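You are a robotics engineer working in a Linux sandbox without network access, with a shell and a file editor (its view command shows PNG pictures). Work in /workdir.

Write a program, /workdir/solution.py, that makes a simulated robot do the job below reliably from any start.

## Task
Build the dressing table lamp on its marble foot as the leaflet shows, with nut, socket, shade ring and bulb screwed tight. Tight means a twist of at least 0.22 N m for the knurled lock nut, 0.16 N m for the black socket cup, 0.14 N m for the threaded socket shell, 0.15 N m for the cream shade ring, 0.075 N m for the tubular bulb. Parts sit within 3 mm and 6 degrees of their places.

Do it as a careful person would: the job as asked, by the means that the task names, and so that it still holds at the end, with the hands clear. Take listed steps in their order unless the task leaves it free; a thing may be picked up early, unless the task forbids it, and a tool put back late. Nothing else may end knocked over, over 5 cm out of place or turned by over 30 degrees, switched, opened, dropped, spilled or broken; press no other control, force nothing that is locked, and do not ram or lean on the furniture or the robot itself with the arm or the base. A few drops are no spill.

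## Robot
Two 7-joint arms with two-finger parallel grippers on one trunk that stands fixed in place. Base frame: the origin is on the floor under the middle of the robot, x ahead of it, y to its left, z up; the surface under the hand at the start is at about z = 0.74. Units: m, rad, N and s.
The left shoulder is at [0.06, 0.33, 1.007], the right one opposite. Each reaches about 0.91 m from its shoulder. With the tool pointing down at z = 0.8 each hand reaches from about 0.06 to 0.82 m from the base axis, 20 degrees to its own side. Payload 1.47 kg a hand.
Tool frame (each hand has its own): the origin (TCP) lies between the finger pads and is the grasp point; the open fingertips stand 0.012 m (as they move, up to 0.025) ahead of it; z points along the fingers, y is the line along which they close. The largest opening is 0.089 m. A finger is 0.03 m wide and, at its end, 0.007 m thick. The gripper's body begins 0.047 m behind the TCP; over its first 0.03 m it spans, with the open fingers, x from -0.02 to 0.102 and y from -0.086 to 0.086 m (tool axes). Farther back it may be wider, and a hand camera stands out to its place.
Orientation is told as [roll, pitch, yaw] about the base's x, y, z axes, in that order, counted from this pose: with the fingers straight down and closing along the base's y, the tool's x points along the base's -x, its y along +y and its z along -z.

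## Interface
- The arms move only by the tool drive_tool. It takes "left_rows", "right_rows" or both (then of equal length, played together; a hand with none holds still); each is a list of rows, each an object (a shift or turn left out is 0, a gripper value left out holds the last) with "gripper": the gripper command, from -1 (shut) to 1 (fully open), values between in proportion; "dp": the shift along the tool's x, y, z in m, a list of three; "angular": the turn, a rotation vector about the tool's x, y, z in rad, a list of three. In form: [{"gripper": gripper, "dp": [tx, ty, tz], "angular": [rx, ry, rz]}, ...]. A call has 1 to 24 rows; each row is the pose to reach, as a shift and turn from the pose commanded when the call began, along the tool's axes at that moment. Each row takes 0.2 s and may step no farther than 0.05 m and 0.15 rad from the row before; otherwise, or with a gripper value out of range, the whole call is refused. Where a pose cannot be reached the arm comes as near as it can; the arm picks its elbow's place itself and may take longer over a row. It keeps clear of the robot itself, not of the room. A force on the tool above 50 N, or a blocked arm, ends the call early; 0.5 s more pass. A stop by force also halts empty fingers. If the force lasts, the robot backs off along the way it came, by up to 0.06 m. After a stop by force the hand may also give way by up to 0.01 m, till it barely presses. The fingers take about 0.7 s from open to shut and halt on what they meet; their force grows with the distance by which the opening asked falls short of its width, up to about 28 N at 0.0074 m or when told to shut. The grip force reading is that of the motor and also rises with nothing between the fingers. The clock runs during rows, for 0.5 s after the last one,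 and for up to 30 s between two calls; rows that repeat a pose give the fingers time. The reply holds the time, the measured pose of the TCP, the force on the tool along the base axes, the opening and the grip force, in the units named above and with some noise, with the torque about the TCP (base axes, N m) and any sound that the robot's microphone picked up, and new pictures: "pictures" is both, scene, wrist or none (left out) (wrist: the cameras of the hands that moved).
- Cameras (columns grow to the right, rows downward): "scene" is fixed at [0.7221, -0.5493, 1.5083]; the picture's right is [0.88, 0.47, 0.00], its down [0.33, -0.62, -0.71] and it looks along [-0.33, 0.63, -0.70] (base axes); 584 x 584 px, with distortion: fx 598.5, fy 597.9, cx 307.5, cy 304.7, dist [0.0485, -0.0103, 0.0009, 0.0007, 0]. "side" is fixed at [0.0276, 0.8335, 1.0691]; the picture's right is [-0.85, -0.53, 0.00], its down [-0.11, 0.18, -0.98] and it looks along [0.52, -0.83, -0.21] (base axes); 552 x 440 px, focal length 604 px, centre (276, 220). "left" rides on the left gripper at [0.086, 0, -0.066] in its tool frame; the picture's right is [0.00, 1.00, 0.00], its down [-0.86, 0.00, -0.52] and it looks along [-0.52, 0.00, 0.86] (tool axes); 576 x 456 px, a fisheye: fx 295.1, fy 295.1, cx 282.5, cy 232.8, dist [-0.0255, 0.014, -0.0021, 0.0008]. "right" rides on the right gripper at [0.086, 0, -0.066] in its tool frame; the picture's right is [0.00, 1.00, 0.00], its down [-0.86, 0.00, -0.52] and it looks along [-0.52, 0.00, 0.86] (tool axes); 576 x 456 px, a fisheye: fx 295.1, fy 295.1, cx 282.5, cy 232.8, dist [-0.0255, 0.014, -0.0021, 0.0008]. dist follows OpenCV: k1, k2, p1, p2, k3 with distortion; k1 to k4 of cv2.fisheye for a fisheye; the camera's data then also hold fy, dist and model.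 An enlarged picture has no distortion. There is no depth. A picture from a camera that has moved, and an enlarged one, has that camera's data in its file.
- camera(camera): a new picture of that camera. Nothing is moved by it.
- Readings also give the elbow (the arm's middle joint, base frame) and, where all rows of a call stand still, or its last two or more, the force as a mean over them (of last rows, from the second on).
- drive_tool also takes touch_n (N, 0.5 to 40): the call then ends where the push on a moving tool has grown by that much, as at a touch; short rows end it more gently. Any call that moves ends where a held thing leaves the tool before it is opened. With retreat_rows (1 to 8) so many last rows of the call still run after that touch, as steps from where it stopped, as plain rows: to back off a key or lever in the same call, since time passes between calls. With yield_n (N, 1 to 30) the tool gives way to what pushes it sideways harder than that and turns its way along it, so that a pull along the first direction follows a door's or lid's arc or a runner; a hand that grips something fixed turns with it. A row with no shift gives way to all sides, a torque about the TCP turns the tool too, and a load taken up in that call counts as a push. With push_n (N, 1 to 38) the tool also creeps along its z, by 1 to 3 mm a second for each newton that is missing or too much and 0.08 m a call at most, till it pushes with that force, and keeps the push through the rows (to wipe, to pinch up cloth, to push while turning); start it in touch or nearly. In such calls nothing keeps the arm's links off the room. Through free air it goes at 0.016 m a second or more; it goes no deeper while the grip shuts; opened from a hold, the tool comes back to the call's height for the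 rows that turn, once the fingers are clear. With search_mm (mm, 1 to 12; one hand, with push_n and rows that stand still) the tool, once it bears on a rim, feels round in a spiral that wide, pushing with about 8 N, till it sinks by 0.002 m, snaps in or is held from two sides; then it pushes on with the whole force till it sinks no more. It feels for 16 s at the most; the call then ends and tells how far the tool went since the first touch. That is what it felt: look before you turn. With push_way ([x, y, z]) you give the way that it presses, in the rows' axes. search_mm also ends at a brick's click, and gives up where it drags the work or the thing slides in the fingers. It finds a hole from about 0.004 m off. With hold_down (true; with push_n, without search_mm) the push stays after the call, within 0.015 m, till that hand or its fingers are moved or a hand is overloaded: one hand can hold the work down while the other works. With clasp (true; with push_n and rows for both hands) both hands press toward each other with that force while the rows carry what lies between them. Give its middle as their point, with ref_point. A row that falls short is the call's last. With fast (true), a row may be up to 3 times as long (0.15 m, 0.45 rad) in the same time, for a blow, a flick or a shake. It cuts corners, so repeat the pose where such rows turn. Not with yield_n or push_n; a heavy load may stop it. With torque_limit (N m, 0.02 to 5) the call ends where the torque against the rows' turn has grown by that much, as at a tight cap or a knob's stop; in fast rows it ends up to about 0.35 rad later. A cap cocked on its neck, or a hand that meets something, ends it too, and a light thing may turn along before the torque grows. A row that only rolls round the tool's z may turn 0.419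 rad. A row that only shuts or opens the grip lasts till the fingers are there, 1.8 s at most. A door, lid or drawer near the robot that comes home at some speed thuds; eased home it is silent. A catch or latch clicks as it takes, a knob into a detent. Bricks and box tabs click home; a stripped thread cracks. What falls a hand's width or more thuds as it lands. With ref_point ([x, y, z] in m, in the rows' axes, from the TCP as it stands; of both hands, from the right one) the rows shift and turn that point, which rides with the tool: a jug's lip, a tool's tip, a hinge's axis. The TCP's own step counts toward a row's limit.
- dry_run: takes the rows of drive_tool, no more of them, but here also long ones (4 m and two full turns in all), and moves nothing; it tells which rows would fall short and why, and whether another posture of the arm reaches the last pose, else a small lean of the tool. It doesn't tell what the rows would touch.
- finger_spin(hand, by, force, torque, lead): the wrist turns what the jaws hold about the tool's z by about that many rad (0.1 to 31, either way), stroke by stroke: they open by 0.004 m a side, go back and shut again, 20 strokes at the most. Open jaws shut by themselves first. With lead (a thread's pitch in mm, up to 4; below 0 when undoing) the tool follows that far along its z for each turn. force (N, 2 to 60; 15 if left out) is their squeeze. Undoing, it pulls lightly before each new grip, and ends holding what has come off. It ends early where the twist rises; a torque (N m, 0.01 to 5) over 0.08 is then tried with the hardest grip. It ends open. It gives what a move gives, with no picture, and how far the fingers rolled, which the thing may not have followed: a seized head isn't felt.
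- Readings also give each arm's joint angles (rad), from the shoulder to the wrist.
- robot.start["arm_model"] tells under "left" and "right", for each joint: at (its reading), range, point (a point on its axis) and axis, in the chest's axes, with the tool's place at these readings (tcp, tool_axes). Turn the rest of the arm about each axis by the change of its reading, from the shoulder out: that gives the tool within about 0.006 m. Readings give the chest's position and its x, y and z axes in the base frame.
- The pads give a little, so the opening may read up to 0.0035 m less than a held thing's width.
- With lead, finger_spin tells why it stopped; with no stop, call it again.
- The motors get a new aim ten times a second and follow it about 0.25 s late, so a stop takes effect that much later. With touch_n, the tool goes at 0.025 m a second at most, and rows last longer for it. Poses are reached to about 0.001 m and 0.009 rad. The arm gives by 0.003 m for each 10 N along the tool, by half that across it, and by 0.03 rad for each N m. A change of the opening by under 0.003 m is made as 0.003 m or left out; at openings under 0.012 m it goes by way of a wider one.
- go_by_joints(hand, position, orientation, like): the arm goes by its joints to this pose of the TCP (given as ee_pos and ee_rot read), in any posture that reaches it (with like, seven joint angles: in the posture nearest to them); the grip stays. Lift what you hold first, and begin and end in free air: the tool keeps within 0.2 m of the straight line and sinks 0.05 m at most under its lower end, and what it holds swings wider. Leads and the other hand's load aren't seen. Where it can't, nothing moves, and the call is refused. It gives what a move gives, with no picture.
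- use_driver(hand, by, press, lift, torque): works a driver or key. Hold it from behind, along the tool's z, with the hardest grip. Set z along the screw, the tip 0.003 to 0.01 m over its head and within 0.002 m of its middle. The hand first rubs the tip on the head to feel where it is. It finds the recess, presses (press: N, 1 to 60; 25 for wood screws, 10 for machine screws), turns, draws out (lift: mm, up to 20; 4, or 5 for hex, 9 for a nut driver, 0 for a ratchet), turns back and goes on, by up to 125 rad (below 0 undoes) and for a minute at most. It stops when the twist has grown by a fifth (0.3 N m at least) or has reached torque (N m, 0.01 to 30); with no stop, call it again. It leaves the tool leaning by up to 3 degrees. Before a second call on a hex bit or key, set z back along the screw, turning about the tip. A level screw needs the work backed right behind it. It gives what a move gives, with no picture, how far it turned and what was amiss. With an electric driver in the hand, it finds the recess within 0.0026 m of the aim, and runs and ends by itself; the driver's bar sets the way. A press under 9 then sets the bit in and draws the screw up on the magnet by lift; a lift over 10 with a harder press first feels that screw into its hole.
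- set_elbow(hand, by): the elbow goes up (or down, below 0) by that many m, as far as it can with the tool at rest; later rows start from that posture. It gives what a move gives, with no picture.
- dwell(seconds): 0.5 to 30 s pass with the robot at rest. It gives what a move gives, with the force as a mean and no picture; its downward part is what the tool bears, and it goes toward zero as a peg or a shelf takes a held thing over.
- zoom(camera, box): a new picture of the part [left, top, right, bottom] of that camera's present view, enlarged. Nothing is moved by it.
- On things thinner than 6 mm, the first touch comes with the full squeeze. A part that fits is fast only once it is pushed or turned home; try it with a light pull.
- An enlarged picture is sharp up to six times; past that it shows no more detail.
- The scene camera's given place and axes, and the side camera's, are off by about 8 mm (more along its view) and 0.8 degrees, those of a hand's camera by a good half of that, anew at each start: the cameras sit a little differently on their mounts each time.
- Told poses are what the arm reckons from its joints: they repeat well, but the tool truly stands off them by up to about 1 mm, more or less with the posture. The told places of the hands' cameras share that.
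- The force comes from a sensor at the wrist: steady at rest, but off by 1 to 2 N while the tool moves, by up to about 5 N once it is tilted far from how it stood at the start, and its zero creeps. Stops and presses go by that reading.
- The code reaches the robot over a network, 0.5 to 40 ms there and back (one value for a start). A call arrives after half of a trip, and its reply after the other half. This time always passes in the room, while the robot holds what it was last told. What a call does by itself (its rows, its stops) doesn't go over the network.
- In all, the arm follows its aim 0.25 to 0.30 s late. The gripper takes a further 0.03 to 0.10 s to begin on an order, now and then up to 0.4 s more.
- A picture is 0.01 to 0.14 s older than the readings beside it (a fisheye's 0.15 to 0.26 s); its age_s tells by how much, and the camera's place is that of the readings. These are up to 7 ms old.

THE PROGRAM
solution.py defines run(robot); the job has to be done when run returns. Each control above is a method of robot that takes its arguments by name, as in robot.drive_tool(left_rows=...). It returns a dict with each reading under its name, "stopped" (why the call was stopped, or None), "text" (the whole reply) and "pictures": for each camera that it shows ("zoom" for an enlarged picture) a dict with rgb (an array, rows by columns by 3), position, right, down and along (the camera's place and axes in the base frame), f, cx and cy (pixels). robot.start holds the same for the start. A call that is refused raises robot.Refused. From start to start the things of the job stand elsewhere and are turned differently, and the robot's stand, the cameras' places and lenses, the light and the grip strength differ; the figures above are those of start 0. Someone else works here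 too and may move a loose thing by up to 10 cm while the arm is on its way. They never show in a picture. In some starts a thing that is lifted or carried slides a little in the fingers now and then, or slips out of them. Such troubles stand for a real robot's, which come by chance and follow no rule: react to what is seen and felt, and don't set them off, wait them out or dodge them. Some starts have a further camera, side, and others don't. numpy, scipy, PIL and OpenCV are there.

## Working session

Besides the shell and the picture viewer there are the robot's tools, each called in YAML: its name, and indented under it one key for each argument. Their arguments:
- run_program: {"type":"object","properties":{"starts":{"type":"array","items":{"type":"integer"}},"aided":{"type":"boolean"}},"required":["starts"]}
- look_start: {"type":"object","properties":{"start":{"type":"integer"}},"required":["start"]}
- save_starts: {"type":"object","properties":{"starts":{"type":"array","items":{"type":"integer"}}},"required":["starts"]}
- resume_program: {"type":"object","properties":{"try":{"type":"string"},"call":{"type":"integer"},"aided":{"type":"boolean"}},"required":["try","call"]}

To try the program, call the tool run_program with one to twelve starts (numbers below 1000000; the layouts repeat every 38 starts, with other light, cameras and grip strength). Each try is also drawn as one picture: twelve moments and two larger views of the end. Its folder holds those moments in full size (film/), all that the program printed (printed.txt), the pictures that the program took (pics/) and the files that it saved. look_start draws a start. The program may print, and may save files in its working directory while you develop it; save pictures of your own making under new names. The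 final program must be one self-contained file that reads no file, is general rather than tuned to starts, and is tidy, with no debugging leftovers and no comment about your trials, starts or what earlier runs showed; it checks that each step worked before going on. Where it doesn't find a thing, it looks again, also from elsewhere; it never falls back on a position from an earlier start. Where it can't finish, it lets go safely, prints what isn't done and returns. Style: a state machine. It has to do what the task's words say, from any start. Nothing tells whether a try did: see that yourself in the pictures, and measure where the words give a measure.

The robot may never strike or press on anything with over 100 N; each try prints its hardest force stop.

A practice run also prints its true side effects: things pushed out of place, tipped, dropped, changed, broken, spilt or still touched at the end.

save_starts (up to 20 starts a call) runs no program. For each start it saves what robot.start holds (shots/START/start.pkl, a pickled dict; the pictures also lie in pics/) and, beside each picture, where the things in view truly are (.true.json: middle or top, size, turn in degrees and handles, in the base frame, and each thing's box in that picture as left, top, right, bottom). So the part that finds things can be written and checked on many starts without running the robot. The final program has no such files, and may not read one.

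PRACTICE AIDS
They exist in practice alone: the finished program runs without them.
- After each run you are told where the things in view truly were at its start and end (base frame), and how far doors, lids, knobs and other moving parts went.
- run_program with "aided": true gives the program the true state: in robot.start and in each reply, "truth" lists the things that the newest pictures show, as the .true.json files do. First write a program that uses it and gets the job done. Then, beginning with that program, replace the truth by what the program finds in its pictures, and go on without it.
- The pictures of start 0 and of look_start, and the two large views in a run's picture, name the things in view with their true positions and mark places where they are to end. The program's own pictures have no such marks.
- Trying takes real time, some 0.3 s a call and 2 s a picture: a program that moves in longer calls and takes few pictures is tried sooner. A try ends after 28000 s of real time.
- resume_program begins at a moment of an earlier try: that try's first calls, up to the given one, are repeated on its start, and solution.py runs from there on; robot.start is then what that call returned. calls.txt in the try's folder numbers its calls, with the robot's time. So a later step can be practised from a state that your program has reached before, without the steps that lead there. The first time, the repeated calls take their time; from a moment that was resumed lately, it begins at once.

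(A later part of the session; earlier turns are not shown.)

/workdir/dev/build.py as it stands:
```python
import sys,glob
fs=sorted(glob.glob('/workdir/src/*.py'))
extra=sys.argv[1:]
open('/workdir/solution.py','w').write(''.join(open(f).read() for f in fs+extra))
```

View /workdir/runs/026_start211/film.png

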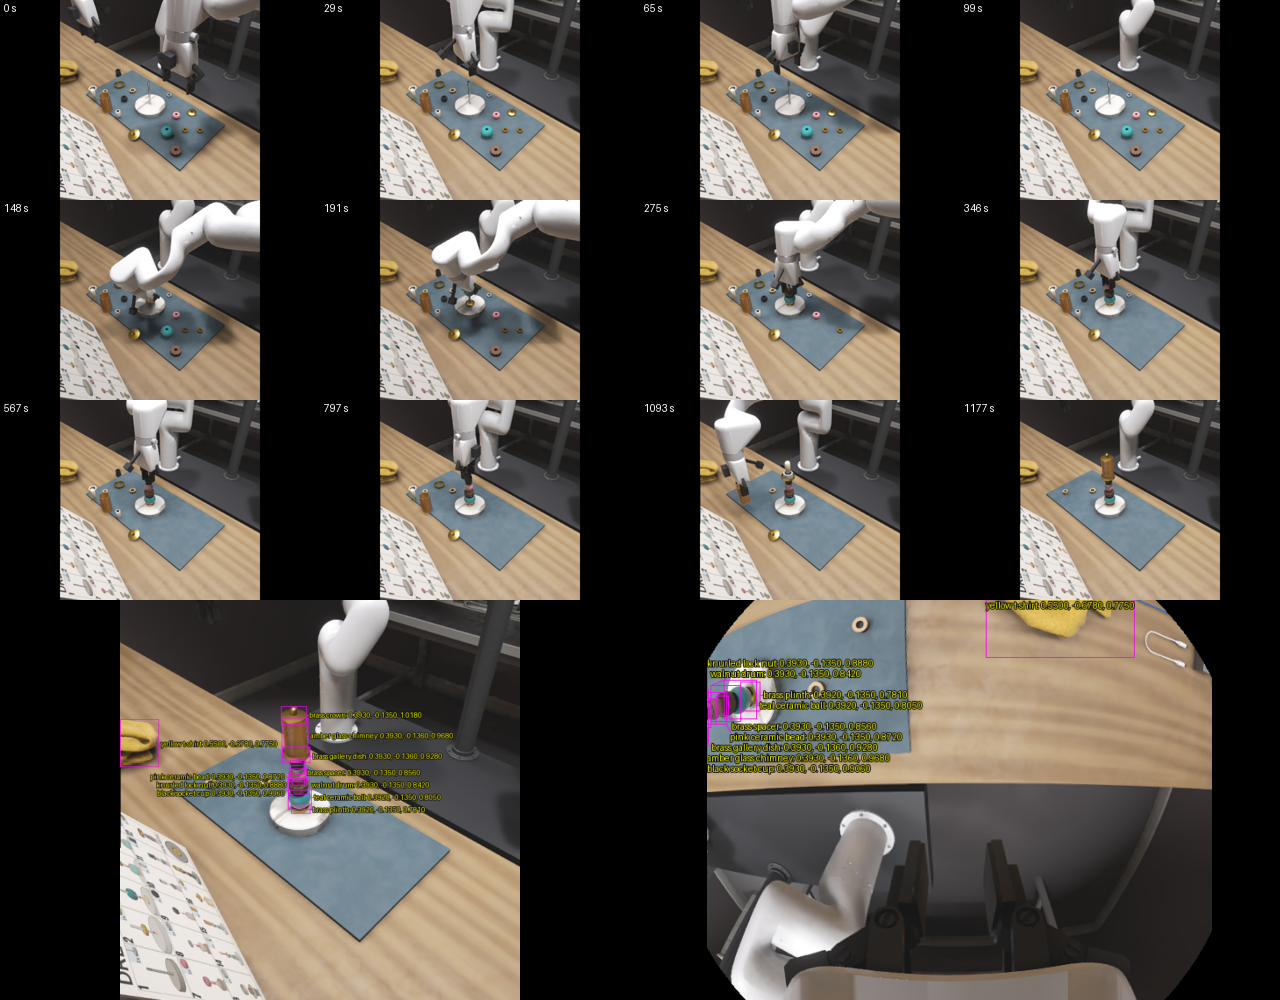

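```bash
cd /workdir; grep -l -i "twist" dev/*.py; grep -rh "TWIST" runs/*/printed.txt runs/*/*.log runs/*/log.txt 2>/dev/null | head -20 | cut -c1-260; ls runs/024_start112; cat dev/trace.py | head -120
```

```text
dev/faults.py
dev/twist.py
# TWIST nut 0.27 0.18: 0.22: 0.23: 0.23:nu1 0.17:nu1,fo1 0.24:nu1,fo1 0.22:nu1,fo1 0.09:nu1,fo1 0.18:nu1,fo1 0.17:nu1,fo1 0.16:nu1,fo1 0.18:nu2,fo1 0.14:nu2,fo1 0.11:nu2,fo1
# TWIST cup 0.2 0.22:cu1 0.23:cu2 0.28:cu3 0.28:cu4 0.25:cu5 0.29:cu6 0.28:cu7 0.25:cu9 0.34:cu9
# TWIST shell 0.175 0.20: 0.18:sh1 0.23:sh2 0.21:sh3 0.20:sh4 0.20:sh4 0.20:sh5 0.22:sh7 0.20:sh8 0.21:sh9 0.23:sh9 0.22:sh9 0.37:sh10
# TWIST ring 0.185 0.20:ri1 0.21:sh1,ri2 0.20:sh2,ri3 0.20:sh3,ri4 0.21:sh4,ri5 0.25:sh5,ri6 0.34:sh5,ri6
# TWIST bulb 0.095 0.03:bu1 0.07:bu2 0.10:bu3 0.16:bu5
# TWIST nut 0.27 0.22:nu1 0.23:nu1 0.21:nu1 0.17:nu1 0.17:nu2 0.14:nu2 0.13:nu2 0.18:nu2 0.11:nu2 0.17:nu2 0.12:nu2 0.13:nu3 0.09:nu3 0.10:nu3
# TWIST cup 0.2 0.23:cu1 0.24:cu2 0.26:cu3 0.24:cu4 0.24:cu5 0.22:cu6 0.25:cu6 0.25:cu7 0.24:cu8 0.25:cu10 0.35:cu10
# TWIST shell 0.175 0.40:
# TWIST ring 0.185 0.18:sh1,ri1 0.18:sh2,ri2 0.20:sh2,ri3 0.17:sh3,ri4 0.19:sh4,ri5 0.20:sh5,ri6 0.18:sh6,ri7 0.20:sh7,ri9 0.19:sh8,ri10 0.21:sh9,ri10 0.21:sh9,ri11 0.17:sh9,ri11 0.18:sh9,ri11 0.15:cu1,sh9,ri11
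# TWIST bulb 0.095 0.02:cu1,bu1 0.05:cu1,bu2 0.10:nu1,cu1,bu3 0.15:nu1,cu1,sh1,bu4
# TWIST nut 0.27 0.25: 0.26: 0.25: 0.23:nu1 0.26:nu1 0.21:nu1 0.21:nu1 0.23:nu1 0.19:nu1 0.17:nu2 0.21:nu2 0.19:nu2 0.22:nu2 0.20:nu2
# TWIST cup 0.2 0.20:cu1 0.24:cu2 0.24:cu3 0.21:cu4 0.26:cu5,fo1 0.19:cu6,fo1 0.26:cu8,fo1 0.22:cu9,fo1 0.41:cu10,fo1
# TWIST shell 0.175 0.23:cu1,sh1 0.22:cu1,sh2 0.24:cu1,sh3 0.22:cu1,sh4 0.25:cu1,sh5 0.35:cu1,sh5
# TWIST ring 0.185 0.21:ri1 0.19:sh1,ri2 0.21:sh2,ri3 0.28:sh2,ri4
# TWIST bulb 0.095 0.04:bu1 0.09:bu2 0.12:bu3 0.17:nu1,bu4
# TWIST nut 0.27 0.26: 0.36: 0.28:nu1 0.30:nu1 0.25:nu1 0.24:nu1 0.21:nu1 0.25:nu2 0.23:nu2 0.20:nu2 0.19:nu2 0.14:nu2 0.22:nu2 0.18:nu2
# TWIST cup 0.2 0.20:fo1 0.23:cu1,fo1 0.22:cu3,fo1 0.28:nu1,cu4,fo1 0.26:nu1,cu5,fo1 0.20:nu1,cu6,fo1 0.30:nu1,cu7,fo1
# TWIST shell 0.175 0.16:sh1 0.17:sh2 0.24:sh3 0.21:sh4 0.23:sh5 0.24:sh6 0.24:sh7 0.24:sh8 0.23:sh9 0.25:sh10 0.30:cu1,sh11
# TWIST ring 0.185 0.18:ri1 0.19:cu1,sh1,ri2 0.22:cu1,sh1,ri3 0.17:cu1,sh1,ri3 0.18:cu1,sh1,ri3 0.12:cu1,sh1,ri3 0.10:cu1,sh1,ri3 0.10:cu1,sh1,ri3 0.14:cu1,sh2,ri3 0.23:cu1,sh2,ri4 0.26:cu1,sh2,ri5 0.26:cu1,sh2,ri5 0.30:cu1,sh2,ri6
# TWIST bulb 0.095 0.03:sh1,bu1 0.06:sh1,bu2 0.10:sh1,bu3 0.14:sh1,bu4
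calls.txt
film
film.png
log.txt
pics
printed.txt
solution.py
v008.png
v009.png
v012.png
v015.png
v018.png
v021.png
v024.png
v027.png
v033.png
v036.png
v039.png
v042.png
v045.png
v048.png
v052.png
v052_plan.pkl
v053.png
v054.png
v055.png
v056.png
v057.png
v058.png
v059.png
v060.png
v061.png
v062.png
v063.png
v064.png
v065.png
v066.png
v067.png
v068.png
v069.png
v070.png
v071.png
v072.png
v073.png
v074.png
v075.png
v080.png
v080_plan.pkl
v081.png
v082.png
v083.png
v084.png
v087.png
v087_plan.pkl
v088.png
v094.png
v094_examine.pkl
v102.png
v102_load.pkl
v103.png
v103_lamp.pkl
v112.png
v112_lamp.pkl
v119.png
v119_examine.pkl
v127.png
v127_load.pkl
v128.png
v128_lamp.pkl
v137.png
v137_lamp.pkl
v144.png
v144_examine.pkl
v152.png
v152_load.pkl
v160.png
v160_examine.pkl
v168.png
v168_load.pkl
v169.png
v169_lamp.pkl
v177.png
v177_lamp.pkl
v181.png
v181_examine.pkl
v189.png
v189_load.pkl
v190.png
v190_lamp.pkl
v198.png
v198_lamp.pkl
v203.png
v203_examine.pkl
v207.png
v207_examine.pkl
v215.png
v215_load.pkl
v216.png
v216_lamp.pkl
v223.png
v223_lamp.pkl
v230.png
v230_examine.pkl
v238.png
v238_load.pkl
v239.png
v239_lamp.pkl
v246.png
v246_lamp.pkl
v251.png
v251_examine.pkl
v255.png
v255_examine.pkl
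v259.png
v259_examine.pkl
v267.png
v267_load.pkl
v278.png
v278_examine.pkl
v286.png
v286_load.pkl
v287.png
v287_lamp.pkl
v299.png
v299_lamp.pkl
v304.png
v304_examine.pkl
v312.png
v312_load.pkl
v313.png
v313_lamp.pkl
v323.png
v323_lamp.pkl
v330.png
v330_examine.pkl
v338.png
v338_load.pkl
v339.png
v339_lamp.pkl
v345.png
v345_lamp.pkl
v350.png
v350_examine.pkl
v358.png
v358_load.pkl
v369.png
v369_examine.pkl
v377.png
v377_load.pkl
v378.png
v378_lamp.pkl
v386.png
v386_lamp.pkl
v393.png
v393_examine.pkl
v401.png
v401_load.pkl
v402.png
v402_lamp.pkl
v408.png
v408_lamp.pkl
v413.png
v413_examine.pkl
v421.png
v421_load.pkl
v422.png
v422_lamp.pkl
v432.png
v432_lamp.pkl
v437.png
v437_examine.pkl
v445.png
v445_load.pkl
v446.png
v446_lamp.pkl
v454.png
v454_lamp.pkl
v458.png
v458_examine.pkl
v466.png
v466_load.pkl
v467.png
v467_lamp.pkl
v475.png
v475_lamp.pkl
v480.png
v480_examine.pkl
v488.png
v488_load.pkl
v489.png
v489_lamp.pkl
v495.png
v495_lamp.pkl


# ---- dev only
import sys,os,pickle,time,traceback
sys.path.insert(0,'/workdir/dev')
from devlog import Logged,log,conv
_ctx={'n':0}
def _d(t): return 'None' if t is None else '%s p=%s ax=%s m=%.2f'%(t.shape.name.split()[-1],np.round(t.p*1000,1).tolist(),np.round(t.R[:,2],3).tolist(),t.match)+(' spin=%.1f'%np.degrees(np.arctan2(t.R[1,0],t.R[0,0])) if t.shape.square is not None else '')
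def _tr(t):
    T=[x for x in (_ctx['robot'].truth or []) if t is not None and x['name'].split()[-1]==t.shape.name.split()[-1]]
    if not T: return ''
    x=min(T,key=lambda x:np.linalg.norm(t.p-x['centre'])); return 'ERR %s tilt %.0f/%s yaw %s'%(np.round((t.p-x['centre'])*1000,1).tolist(),np.degrees(t.tilt),x['tilt'],x['yaw'])
def _pk(t): return t and (t.shape.name,t.p,t.R,t.match)
def _cv(v): return dict(conv(v),hand=(v.blockers[0].p,v.blockers[0].R,v.blockers[0].gap),cast=v.cast,n=_ctx['robot'].n)
def _save(kind,**k):
    pickle.dump(dict(k,kind=kind,view=_ctx['last'],err=_ctx['arm'].mount_error.copy(),truth=_ctx['robot'].truth),open('v%03d_%s.pkl'%(_ctx['robot'].n,kind),'wb'))
_view=Arm.view
def _view2(self,pic):
    v=_view(self,pic); c=_cv(v); c['rgb']=None; _ctx['last']=c; _ctx['arm']=self
    cv2.imwrite('v%03d.png'%_ctx['robot'].n,v.rgb[...,::-1]); return v
Arm.view=_view2
_examine,_measure_load,_measure_lamp,_plan_grasp,_calibrate,_identify=examine,measure_load,measure_lamp,plan_grasp,fit_mount,Bench.identify
def examine(arm,thing,bench):
    r=_examine(arm,thing,bench); log('examine',_d(thing),'->',_d(r),_tr(r or thing)); _save('examine',thing=_pk(thing),got=_pk(r),others=[_pk(t) for t in bench.things+bench.lamp if t is not thing],mat=cv2.minAreaRect(cv2.findNonZero(bench.mat.astype(np.uint8)))); return r
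def measure_load(arm,*a):
    was=arm.load
    try: r=_measure_load(arm,*a)
    except Trouble: _save('load',thing=_pk(was),got=None); raise
    log('load',_d(was),'->',_d(r),_tr(r.carried(arm.pose))); _save('load',thing=_pk(was),got=_pk(r)); return r
def measure_lamp(arm,thing,lamp,*a,**k):
    r=_measure_lamp(arm,thing,lamp,*a,**k); log('lamp',_d(thing),'->',_d(r),_tr(r)); _save('lamp',thing=_pk(thing),got=_pk(r),others=[_pk(t) for t in lamp],load=_pk(arm.load)); return r
def plan_grasp(*a):
    g=_plan_grasp(*a); g and log('grasp',g.arm.side,g.pose.p,g.pose.attitude,'firm %.1f open %.0f'%(1000*firmness(g.load),1000*g.opening),*(['down',g.set_down.p,g.set_down.attitude] if g.set_down else [])); return g
def fit_mount(arm,foot,views):
    r=_calibrate(arm,foot,views); log('cal',len(views),_d(r),arm.mount_error,_tr(r)); return r
def _identify2(self,plan,zoom,expected,*a):
    _save('plan',things=[_pk(t) for t in self.things],lamp=[_pk(t) for t in self.lamp]); T0=_ctx['robot'].truth; old=list(self.things); _identify(self,plan,zoom,expected,*a); _ctx['robot'].truth=T0
    for t in self.things:
        if t not in old: log('found',_d(t),_tr(t))
    log('missing',[m.name for m in self.missing(expected)])
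Bench.identify=_identify2
def _wrap(name):
    f=getattr(Job,name)
    def g(self):
        log('=====',name.upper(),self.to_do[0].shape.name if self.to_do else '','troubles',self.troubles)
        try: return f(self)
        except Trouble as e: raise
    setattr(Job,name,g)
for _s in State:
    if _s is not State.END: _wrap(_s.name.lower())
_note=Job.note
def _note2(self,t): log('!!!!! TROUBLE',t,*([traceback.format_exc()] if not isinstance(t,(str,Trouble)) else [])); _note(self,t)
Job.note=_note2
_run=run
def run(robot):
    _ctx['robot']=robot=Logged(robot)
    try: _run(robot)
    except Exception: log('!!!!! CRASH',traceback.format_exc()); raise
    log('END')
```

```bash
cd /workdir; cat dev/twist.py; cat dev/devlog.py; grep -rl "TWIST bulb" runs/*/log.txt; grep -n "class Thread" -A32 src/b_parts.py; grep -n "^LEAFLET" -A26 src/b_parts.py; grep -n "def spin" -A28 src/d_arm.py
```

```text
# ---- dev only: probe the undoing twist of the bulb after screwing
_screw=Job.screw
def _screw2(self):
    st=_screw(self)
    if st is not State.CHECK or self.step.shape is not BULB or _ctx.get('probed'): return st
    _ctx['probed']=1
    arm=self.arm; nm=self.name.split()[-1]; R=_ctx['robot']
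    def yaws():
        r=R._r.zoom(camera=arm.side,box=[100,100,460,440]); return {x['name'].split()[-1]:x['yaw'] for x in r['truth'] if x['name'].split()[-1] in('core','cup','shell','ring','bulb') and np.linalg.norm((np.array(x['centre'])-arm.p)[:2])<0.02}
    def tq(): return float(arm.read('ft_torque')[2])
    arm.drive([{}]*3); t0=tq(); y0=yaws(); arm.set_gap(0); out=[]
    for i in range(16):
        r=arm.drive([{'angular':[0,0,-0.03]}]*3); y=yaws(); out.append('%.3f:%s'%(tq()-t0,','.join('%s%d'%(k[:2],-wrap(y[k]-y0[k],360)) for k in y if k in y0 and y[k]!=y0[k])))
    log('TWIST',nm,list(y0),*out); arm.set_gap(self.grasp.opening); arm.commanded=None
    return _screw(self)
Job.screw=_screw2
"""Dev-only wrapper: logs every call to log.txt."""
import time, numpy as np
class Logged:
    def __init__(s,robot): s._r=robot; s.start=robot.start; s.Refused=robot.Refused; s.n=0; s.t=time.time(); s.truth=robot.start.get('truth')
    def __getattr__(s,name):
        def f(**kw):
            t=time.time(); cpu=t-s.t; s.n+=1
            try: r=getattr(s._r,name)(**kw)
            except s.Refused as e:
                log(s.n,name,'REFUSED',e); s.n-=1; raise
            s.t=time.time()
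            if r.get('truth'): s.truth=r['truth']
            h=kw.get('hand') or kw.get('camera') or ('left' if 'left_rows' in kw else 'right')
            ex=[l for l in r['text'].split('\n') if not l.startswith(('left_','right_','chest','time_s','stopped','stops so','left joints','right joints','taken')) and 'times; it' not in l]
            k={a:b for a,b in kw.items() if not a.endswith('rows') and a not in('hand','position','orientation','like','camera','box')}
            st=(r['stopped'] or '').replace('the force on the tool changed by as much as was asked','TOUCH').split('; the commanded')[0]
            with open('log.txt','a') as f:
                print(s.n,'t%s'%r.get('time_s',''),'%.1f+%.1f'%(cpu,s.t-t),name,h[0],k or '',*([str(r.get(h+'_'+q)).replace(' ','') for q in('ee_pos','ee_rot','contact_force','finger_gap','joint angles')] if name not in('zoom','camera') else []),st,ex or '',file=f)
            return r
        return f
def log(*a):
    with open('log.txt','a') as f: print('#',*[np.round(x,4) if isinstance(x,(np.ndarray,float)) else x for x in a],file=f)
def conv(x):
    if hasattr(x,'told_R'): return dict(rgb=x.rgb,position=x.told_p,right=x.told_R[:,0],down=x.told_R[:,1],along=x.told_R[:,2],f=x.f[0],fy=x.f[1],cx=x.c[0],cy=x.c[1],**({'model':'fisheye','dist':x.fisheye} if x.fisheye is not None else {}))
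    if isinstance(x,(list,tuple)): return [conv(y) for y in x]
    if isinstance(x,dict): return {k:conv(y) for k,y in x.items()}
    return x
runs/020_start10/log.txt
runs/020_start14/log.txt
runs/020_start2/log.txt
runs/020_start20/log.txt
runs/020_start24/log.txt
runs/020_start26/log.txt
runs/020_start33/log.txt
runs/020_start7/log.txt
runs/021_start12/log.txt
runs/021_start13/log.txt
runs/021_start15/log.txt
runs/021_start16/log.txt
runs/021_start17/log.txt
runs/021_start19/log.txt
runs/021_start2/log.txt
runs/021_start21/log.txt
runs/021_start23/log.txt
runs/021_start4/log.txt
runs/021_start8/log.txt
181:class Thread:
182-    """A thread's lead in m, the turns that it takes, and the twist in N m that counts as tight."""
183-    lead: float
184-    turns: float
185-    tight: float
186-
187-    @property
188-    def torque(self):
189-        """The twist to tighten it with."""
190-        return 1.24 * self.tight
191-
192-    def is_tight(self, stop):
193-        """Whether the reason for which the spinning stopped tells of enough twist."""
194-        told = re.search(r"at about ([\d.]+) N m", stop)
195-        return float(told[1]) > 1.1 * self.tight if told else "torque asked for" in stop
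196-
197-
198-@dataclass(frozen=True, eq=False)
199-class Step:
200-    """A step of the leaflet, in m.
201-
202-    The part goes onto the shape that centres it, till its underside is at seat above the mat.
203-    The fingertips stay at least tips above its underside. It may be set off centre by play.
204-    """
205-    shape: Shape
206-    onto: Shape
207-    seat: float
208-    tips: float
209-    thread: Thread = None
210-    play: float = 0.0
211-
212-    @property
213-    def home(self):
227:LEAFLET = [Step(PLINTH, ROD_END, 0.026, 0.001),
228-           Step(BALL, ROD_END, 0.038, 0.006),
229-           Step(SPACER, ROD_END, 0.074, 0.001),
230-           Step(DRUM, ROD_END, 0.084, 0.004),
231-           Step(SPACER, ROD_END, 0.102, 0.001),
232-           Step(BEAD, ROD_END, 0.112, 0.003),
233-           Step(NUT, ROD_END, 0.134, 0.001, Thread(0.001, 6, 0.22)),
234-           Step(CUP, ROD_END, 0.145, 0.008, Thread(0.001, 3, 0.16)),
235-           Step(CORE, CUP, 0.156, 0.015),
236-           Step(SHELL, CORE, 0.164, 0.012, Thread(0.0015, 3, 0.14)),
237-           Step(DISH, SHELL, 0.174, 0.001),
238-           Step(RING, SHELL, 0.177, 0.01, Thread(0.002, 3, 0.15)),
239-           Step(BULB, RING, 0.181, 0.034, Thread(0.0025, 2, 0.075)),
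240-           Step(CHIMNEY, DISH, 0.177, 0.05, play=0.0008),
241-           Step(CROWN, CHIMNEY, 0.255, 0.0145, play=0.0008)]
242-STANDS = [WIDE_STAND, SLIM_STAND]
243-
244-
245-@dataclass(eq=False)
246-class Thing:
247-    """A shape at a place: p is its middle, R its axes, match how well the pictures bear it out."""
248-    shape: Shape
249-    p: np.ndarray
250-    R: np.ndarray = field(default_factory=lambda: np.eye(3))
251-    match: float = 0.0
252-
253-    @property
208:    def spin(self, turns, lead, **options):
209-        """Turns the thing between the fingers. Returns the turns made, and the reason of a stop."""
210-        self.commanded = None
211-        reply = self.call("finger_spin", hand=self.side, lead=1000 * lead * np.sign(turns).item(),
212-                          by=np.clip(2 * np.pi * turns, -31, 31).item(), **options)
213-        return reply["fingers rolled"] / (2 * np.pi), reply["stopped"]
214-
215-    def _swing(self, p, R, q, splits):
216-        angles = Rotation.from_matrix(R @ TOOL_DOWN).as_euler("xyz")
217-        try:
218-            stopped = self.call("go_by_joints", hand=self.side, position=p.tolist(),
219-                                orientation=angles.tolist(), like=q.tolist())["stopped"]
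220-        except Refusal:
221-            if not splits:
222-                raise
223-            halfway = (self.read("joint angles") + q) / 2
224-            self._swing(*self.chain.forward(halfway)[:2], halfway, splits - 1)
225-            self._swing(p, R, q, splits - 1)
226-        else:
227-            if stopped:
228-                raise Trouble(stopped)
229-
230-    def travel(self, goal, relief, gap=None):
231-        """Goes up, over and down to the goal; the fingers take the gap before coming down."""
232-        start = self.pose
233-        if (np.linalg.norm((goal.p - start.p)[:2]) > 0.01
234-                or np.abs(goal.attitude - start.attitude).max() > 0.1):
235-            routers = (Router(self, relief, max(gap or 0, self.gap), care) for care in (2, 1, 0))
236-            first, *rest = next(filter(None, (router.route(goal) for router in routers)), [None])
```

```bash
cd /workdir; for f in runs/021_start*/log.txt; do grep -H "TWIST" $f | cut -c1-330; done; echo; grep -n -B6 -A3 "TWIST bulb" runs/021_start12/log.txt | cut -c1-250 | tail -8; grep -n "finger_spin" runs/021_start12/log.txt | tail -5 | cut -c1-420; echo; grep -h "finger_spin" runs/024_start112/log.txt | cut -c1-420
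```

```text
runs/021_start12/log.txt:# TWIST bulb ['core', 'cup', 'shell', 'ring', 'bulb'] 0.000:co-2,bu-1 0.000:co-4,bu-3 0.000:co-5,bu-5 0.000:co-7,bu-6 0.000:co-8,bu-8 -0.010:co-10,bu-10 -0.040:co-12,bu-11 -0.130:co-14,bu-13 -0.140:co-14,bu-15 -0.130:co-14,bu-17 -0.140:co-14,bu-18 -0.140:co-14,bu-20 -0.120:co-14,bu-22 -0.120:co-14,bu-23 
runs/021_start13/log.txt:# TWIST bulb ['core', 'cup', 'shell', 'ring', 'bulb'] 0.000:co-2,bu-2 0.000:co-3,bu-3 0.000:co-5,bu-5 0.000:co-7,bu-7 0.000:co-9,bu-9 -0.010:co-10,bu-10 -0.060:co-12,bu-12 -0.120:co-13,bu-14 -0.130:co-13,bu-15 -0.140:co-13,bu-17 -0.140:co-13,bu-19 -0.130:co-13,bu-20 -0.130:co-13,bu-22 -0.110:co-13,bu-24 
runs/021_start15/log.txt:# TWIST bulb ['core', 'cup', 'shell', 'ring', 'bulb'] 0.000:co-2,bu-1 0.000:co-3,bu-3 0.000:co-5,bu-4 0.000:co-7,bu-6 0.000:co-9,bu-8 -0.010:co-10,bu-10 -0.050:co-12,ri-1,bu-11 -0.110:co-13,ri-1,bu-13 -0.120:co-13,ri-1,bu-15 -0.110:co-13,ri-1,bu-16 -0.110:co-13,ri-1,bu-18 -0.110:co-13,ri-1,bu-20 -0.090:c
runs/021_start16/log.txt:# TWIST bulb ['core', 'cup', 'shell', 'ring', 'bulb'] 0.000:co-2,bu-2 0.000:co-3,bu-4 0.010:co-5,bu-6 0.000:co-7,bu-7 -0.010:co-9,bu-9 -0.020:co-10,sh-1,bu-11 -0.070:co-12,sh-1,bu-12 -0.120:co-13,sh-1,bu-14 -0.130:co-14,sh-1,bu-16 -0.140:co-14,sh-1,bu-17 -0.140:co-14,sh-1,bu-19 -0.140:co-14,sh-1,bu-21 -0
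runs/021_start17/log.txt:# TWIST bulb ['core', 'cup', 'shell', 'ring', 'bulb'] 0.000:co-2,bu-2 0.000:co-3,bu-4 0.000:co-5,bu-5 0.000:co-7,bu-7 -0.010:co-8,bu-9 -0.010:co-10,bu-10 -0.050:co-12,bu-12 -0.130:co-13,ri-1,bu-14 -0.140:co-14,ri-1,bu-15 -0.140:co-14,ri-1,bu-17 -0.140:co-14,ri-1,bu-19 -0.130:co-14,ri-1,bu-20 -0.130:co-13
runs/021_start19/log.txt:# TWIST bulb ['core', 'cup', 'shell', 'ring', 'bulb'] -0.010:co-2,bu-2 -0.010:co-4,bu-4 -0.010:co-5,bu-6 -0.010:co-7,bu-7 0.000:co-9,bu-9 -0.020:co-10,ri-1,bu-11 -0.080:co-12,ri-1,bu-13 -0.130:co-13,ri-1,bu-14 -0.140:co-14,ri-1,bu-16 -0.150:co-14,ri-1,bu-17 -0.140:co-14,ri-1,bu-19 -0.140:co-14,ri-1,bu-21
runs/021_start2/log.txt:# TWIST bulb ['core', 'cup', 'shell', 'ring', 'bulb'] 0.000:co-2,bu-2 0.000:co-4,bu-3 0.000:co-6,bu-5 0.000:co-8,bu-7 -0.010:co-9,bu-8 -0.010:co-11,bu-10 -0.070:co-12,bu-12 -0.120:co-14,cu-1,bu-14 -0.140:co-14,cu-1,bu-15 -0.130:co-14,cu-1,bu-17 -0.140:co-14,cu-1,bu-19 -0.130:co-14,cu-1,bu-20 -0.130:co-14,
runs/021_start21/log.txt:# TWIST bulb ['core', 'cup', 'shell', 'ring', 'bulb'] 0.000:co-2,bu-1 0.000:co-3,bu-3 0.010:co-5,bu-5 0.000:co-7,bu-6 0.000:co-9,bu-8 -0.010:co-10,bu-10 -0.070:co-12,bu-12 -0.120:co-13,bu-13 -0.130:co-14,bu-15 -0.140:co-14,bu-17 -0.140:co-14,bu-18 -0.130:co-14,bu-20 -0.120:co-13,bu-22 -0.110:co-13,bu-24 
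runs/021_start23/log.txt:# TWIST bulb ['core', 'cup', 'shell', 'ring', 'bulb'] 0.000:co-1,bu-2 0.010:co-3,bu-4 0.000:co-5,bu-6 0.000:co-7,bu-7 0.000:co-9,bu-9 -0.010:co-10,bu-11 -0.060:co-12,bu-12 -0.120:co-13,bu-14 -0.130:co-13,bu-16 -0.130:co-13,bu-18 -0.130:co-13,bu-19 -0.130:co-13,bu-21 -0.120:co-13,bu-23 -0.110:co-13,bu-24 
runs/021_start4/log.txt:# TWIST bulb ['core', 'cup', 'shell', 'ring', 'bulb'] 0.000:co-2,bu-2 0.000:co-3,bu-4 -0.010:co-5,bu-6 0.000:co-7,bu-7 -0.010:co-8,bu-9 -0.020:co-10,bu-11 -0.070:co-12,bu-12 -0.130:co-13,bu-14 -0.150:co-13,bu-16 -0.140:co-13,bu-17 -0.140:co-14,bu-19 -0.140:co-13,bu-21 -0.130:co-13,bu-22 -0.120:co-13,bu-24
runs/021_start8/log.txt:# TWIST bulb ['core', 'cup', 'shell', 'ring', 'bulb'] -0.010:co-2,bu-2 0.000:co-3,bu-4 0.010:co-5,bu-5 0.000:co-7,bu-7 -0.010:co-8,bu-9 -0.020:co-10,bu-10 -0.090:co-12,bu-12 -0.120:co-13,bu-14 -0.130:co-13,bu-16 -0.140:co-13,bu-17 -0.130:co-13,bu-19 -0.130:co-13,bu-21 -0.120:co-13,bu-23 -0.110:co-13,bu-24

640-432 t1159.1 1.0+4.1 drive_tool r  [0.3932,-0.0352,0.9904] [0.0,0.005,-2.109] [0.3,-0.2,-0.2] 0.0221 [0.475,-0.103,0.241,2.086,0.028,1.152,-0.332]  
641-433 t1160.3 1.2+3.9 drive_tool r  [0.3932,-0.0352,0.9904] [0.0,0.005,-2.08] [0.1,0.0,-0.3] 0.0221 [0.475,-0.103,0.239,2.086,0.028,1.152,-0.36]  
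642-434 t1161.5 1.1+3.2 drive_tool r  [0.3932,-0.0352,0.9904] [0.0,0.005,-2.047] [0.0,-0.4,0.1] 0.0221 [0.476,-0.103,0.237,2.086,0.028,1.152,-0.391]  
643-435 t1162.8 1.4+3.0 drive_tool r  [0.3932,-0.0352,0.9904] [0.0,0.005,-2.019] [0.0,0.0,0.0] 0.0221 [0.478,-0.103,0.236,2.086,0.028,1.152,-0.421]  
644:# TWIST bulb ['core', 'cup', 'shell', 'ring', 'bulb'] 0.000:co-2,bu-1 0.000:co-4,bu-3 0.000:co-5,bu-5 0.000:co-7,bu-6 0.000:co-8,bu-8 -0.010:co-10,bu-10 -0.040:co-12,bu-11 -0.130:co-14,bu-13 -0.140:co-14,bu-15 -0.130:co-14,bu-17 -0.140:co-14,bu-1
645-436 t1163.8 1.1+2.0 drive_tool r  [0.3932,-0.0352,0.9904] [0.0,0.005,-2.011] [0.1,-0.2,0.0] 0.0376 [0.478,-0.103,0.236,2.086,0.028,1.152,-0.429]  
646-# ===== SCREW bulb troubles 0
647-437 t1164.9 0.0+0.9 drive_tool r  [0.3931,-0.0355,0.9916] [0.005,-0.002,-2.011] [0.3,-0.5,0.0] 0.0376 [0.478,-0.101,0.239,2.079,0.019,1.161,-0.424]  
477:320 t840.4 0.0+104.6 finger_spin r {'by': 21.991148575128552, 'lead': 1.5, 'torque': 0.175} [0.3925,-0.0354,0.9492] [0.004,-0.005,2.634] [0.1,-0.1,-0.2] 0.04 [0.384,-0.063,0.333,2.161,0.03,1.045,1.21] the twist at the wrist rose to the torque asked for ['fingers rolled: 18.309', 'strokes: 8']
590:394 t1029.4 0.0+136.5 finger_spin r {'by': 21.991148575128552, 'lead': 2.0, 'torque': 0.185} [0.3925,-0.0357,0.9613] [-0.005,0.002,1.304] [-0.1,-0.1,-0.4] 0.0579 [0.368,-0.082,0.349,2.143,0.026,1.073,2.543]  ['fingers rolled: 17.628', 'strokes: 7']
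592:396 t1053.7 0.0+55.2 finger_spin r {'by': 9.42477796076938, 'lead': 2.0, 'torque': 0.185} [0.3935,-0.0357,0.9623] [-0.004,0.005,2.999] [0.0,-0.4,-0.3] 0.0579 [0.41,-0.084,0.305,2.145,0.026,1.07,0.845] the twist at the wrist rose to the torque asked for ['fingers rolled: 1.1', 'strokes: 3']
625:417 t1141.3 0.0+106.5 finger_spin r {'by': 15.707963267948966, 'lead': 2.5, 'torque': 0.095} [0.3933,-0.0353,0.9903] [0.001,0.006,-2.489] [0.1,-0.3,-0.2] 0.0328 [0.459,-0.103,0.257,2.086,0.026,1.152,0.051] the twist at the wrist rose to the torque asked for ['fingers rolled: 12.636', 'strokes: 7']
648:438 t1176.6 0.0+25.0 finger_spin r {'by': 9.42477796076938, 'lead': 2.5, 'torque': 0.095} [0.3931,-0.0355,0.9916] [0.007,-0.003,-2.36] [0.3,-0.3,-0.2] 0.0328 [0.459,-0.099,0.258,2.075,0.019,1.164,-0.073] the twist at the wrist rose to the torque asked for ['fingers rolled: 0.192', 'strokes: 2']

293 t556.8 0.0+191.7 finger_spin l {'lead': 1.0, 'by': 31.0, 'torque': 0.2728} [0.4922,-0.1354,0.9128] [0.005,-0.009,-0.703] [-0.3,-0.1,0.1] 0.0411 [0.339,0.733,0.73,1.33,-0.496,1.253,-2.758]  ['fingers rolled: 19.548', 'strokes: 7']
295 t617.2 0.0+177.8 finger_spin l {'lead': 1.0, 'by': 21.292704496667312, 'torque': 0.2728} [0.4927,-0.1356,0.911] [0.007,-0.005,-0.702] [-0.2,-0.3,0.4] 0.0411 [0.342,0.738,0.728,1.323,-0.499,1.257,-2.754]  ['fingers rolled: 15.708', 'strokes: 6']
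297 t662.1 0.0+113.3 finger_spin l {'lead': 1.0, 'by': 9.42477796076938, 'torque': 0.2728} [0.4926,-0.136,0.9106] [-0.002,-0.005,1.764] [0.0,0.2,0.0] 0.0417 [0.609,0.646,0.311,1.326,-0.202,1.204,-0.445] the twist at the wrist rose to the torque asked for ['fingers rolled: 3.665', 'strokes: 5']
319 t753.5 0.0+146.8 finger_spin l {'lead': 1.0, 'by': 21.991148575128552, 'torque': 0.1984} [0.4927,-0.1354,0.9287] [0.003,-0.005,-0.681] [-0.4,0.1,0.1] 0.0477 [0.38,0.705,0.674,1.293,-0.44,1.285,-2.766]  ['fingers rolled: 18.151', 'strokes: 7']
321 t776.3 0.0+50.7 finger_spin l {'lead': 1.0, 'by': 9.42477796076938, 'torque': 0.1984} [0.4925,-0.1343,0.9293] [0.001,0.004,1.677] [-0.7,0.3,0.1] 0.0471 [0.623,0.62,0.286,1.309,-0.171,1.234,-0.552] the twist at the wrist rose to the torque asked for ['fingers rolled: 0.471', 'strokes: 2']
384 t947.8 0.0+170.5 finger_spin l {'lead': 1.5, 'by': 21.991148575128552, 'torque': 0.1736} [0.4927,-0.1344,0.9511] [0.002,-0.014,1.087] [-0.4,0.0,0.6] 0.0393 [0.559,0.639,0.405,1.239,-0.257,1.319,-1.096] the twist at the wrist rose to the torque asked for ['fingers rolled: 18.675', 'strokes: 8']
428 t1079.4 0.0+150.6 finger_spin r {'lead': 2.0, 'by': 21.991148575128552, 'torque': 0.186} [0.4929,-0.1346,0.9622] [0.0,-0.012,0.859] [-0.1,0.1,0.3] 0.0588 [0.237,0.016,0.185,2.04,0.003,1.075,2.705]  ['fingers rolled: 17.977', 'strokes: 7']
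430 t1103.2 0.0+53.8 finger_spin r {'lead': 2.0, 'by': 9.42477796076938, 'torque': 0.186} [0.4927,-0.1348,0.962] [0.005,-0.003,-2.287] [-0.2,0.1,0.3] 0.0579 [0.208,0.024,0.222,2.028,-0.014,1.091,-0.419] the twist at the wrist rose to the torque asked for ['fingers rolled: 0.716', 'strokes: 2']
452 t1181.0 0.0+116.0 finger_spin r {'lead': 2.5, 'by': 15.707963267948966, 'torque': 0.093} [0.4925,-0.1349,0.9883] [0.005,0.002,1.838] [-0.3,0.2,0.3] 0.0324 [0.208,0.007,0.218,1.969,-0.002,1.171,1.73] the twist at the wrist rose to the torque asked for ['fingers rolled: 11.694', 'strokes: 6']
```

```bash
cd /workdir
python3 dev/build.py dev/trace.py; tail -3 solution.py
```

```text
    try: _run(robot)
    except Exception: log('!!!!! CRASH',traceback.format_exc()); raise
    log('END')
```

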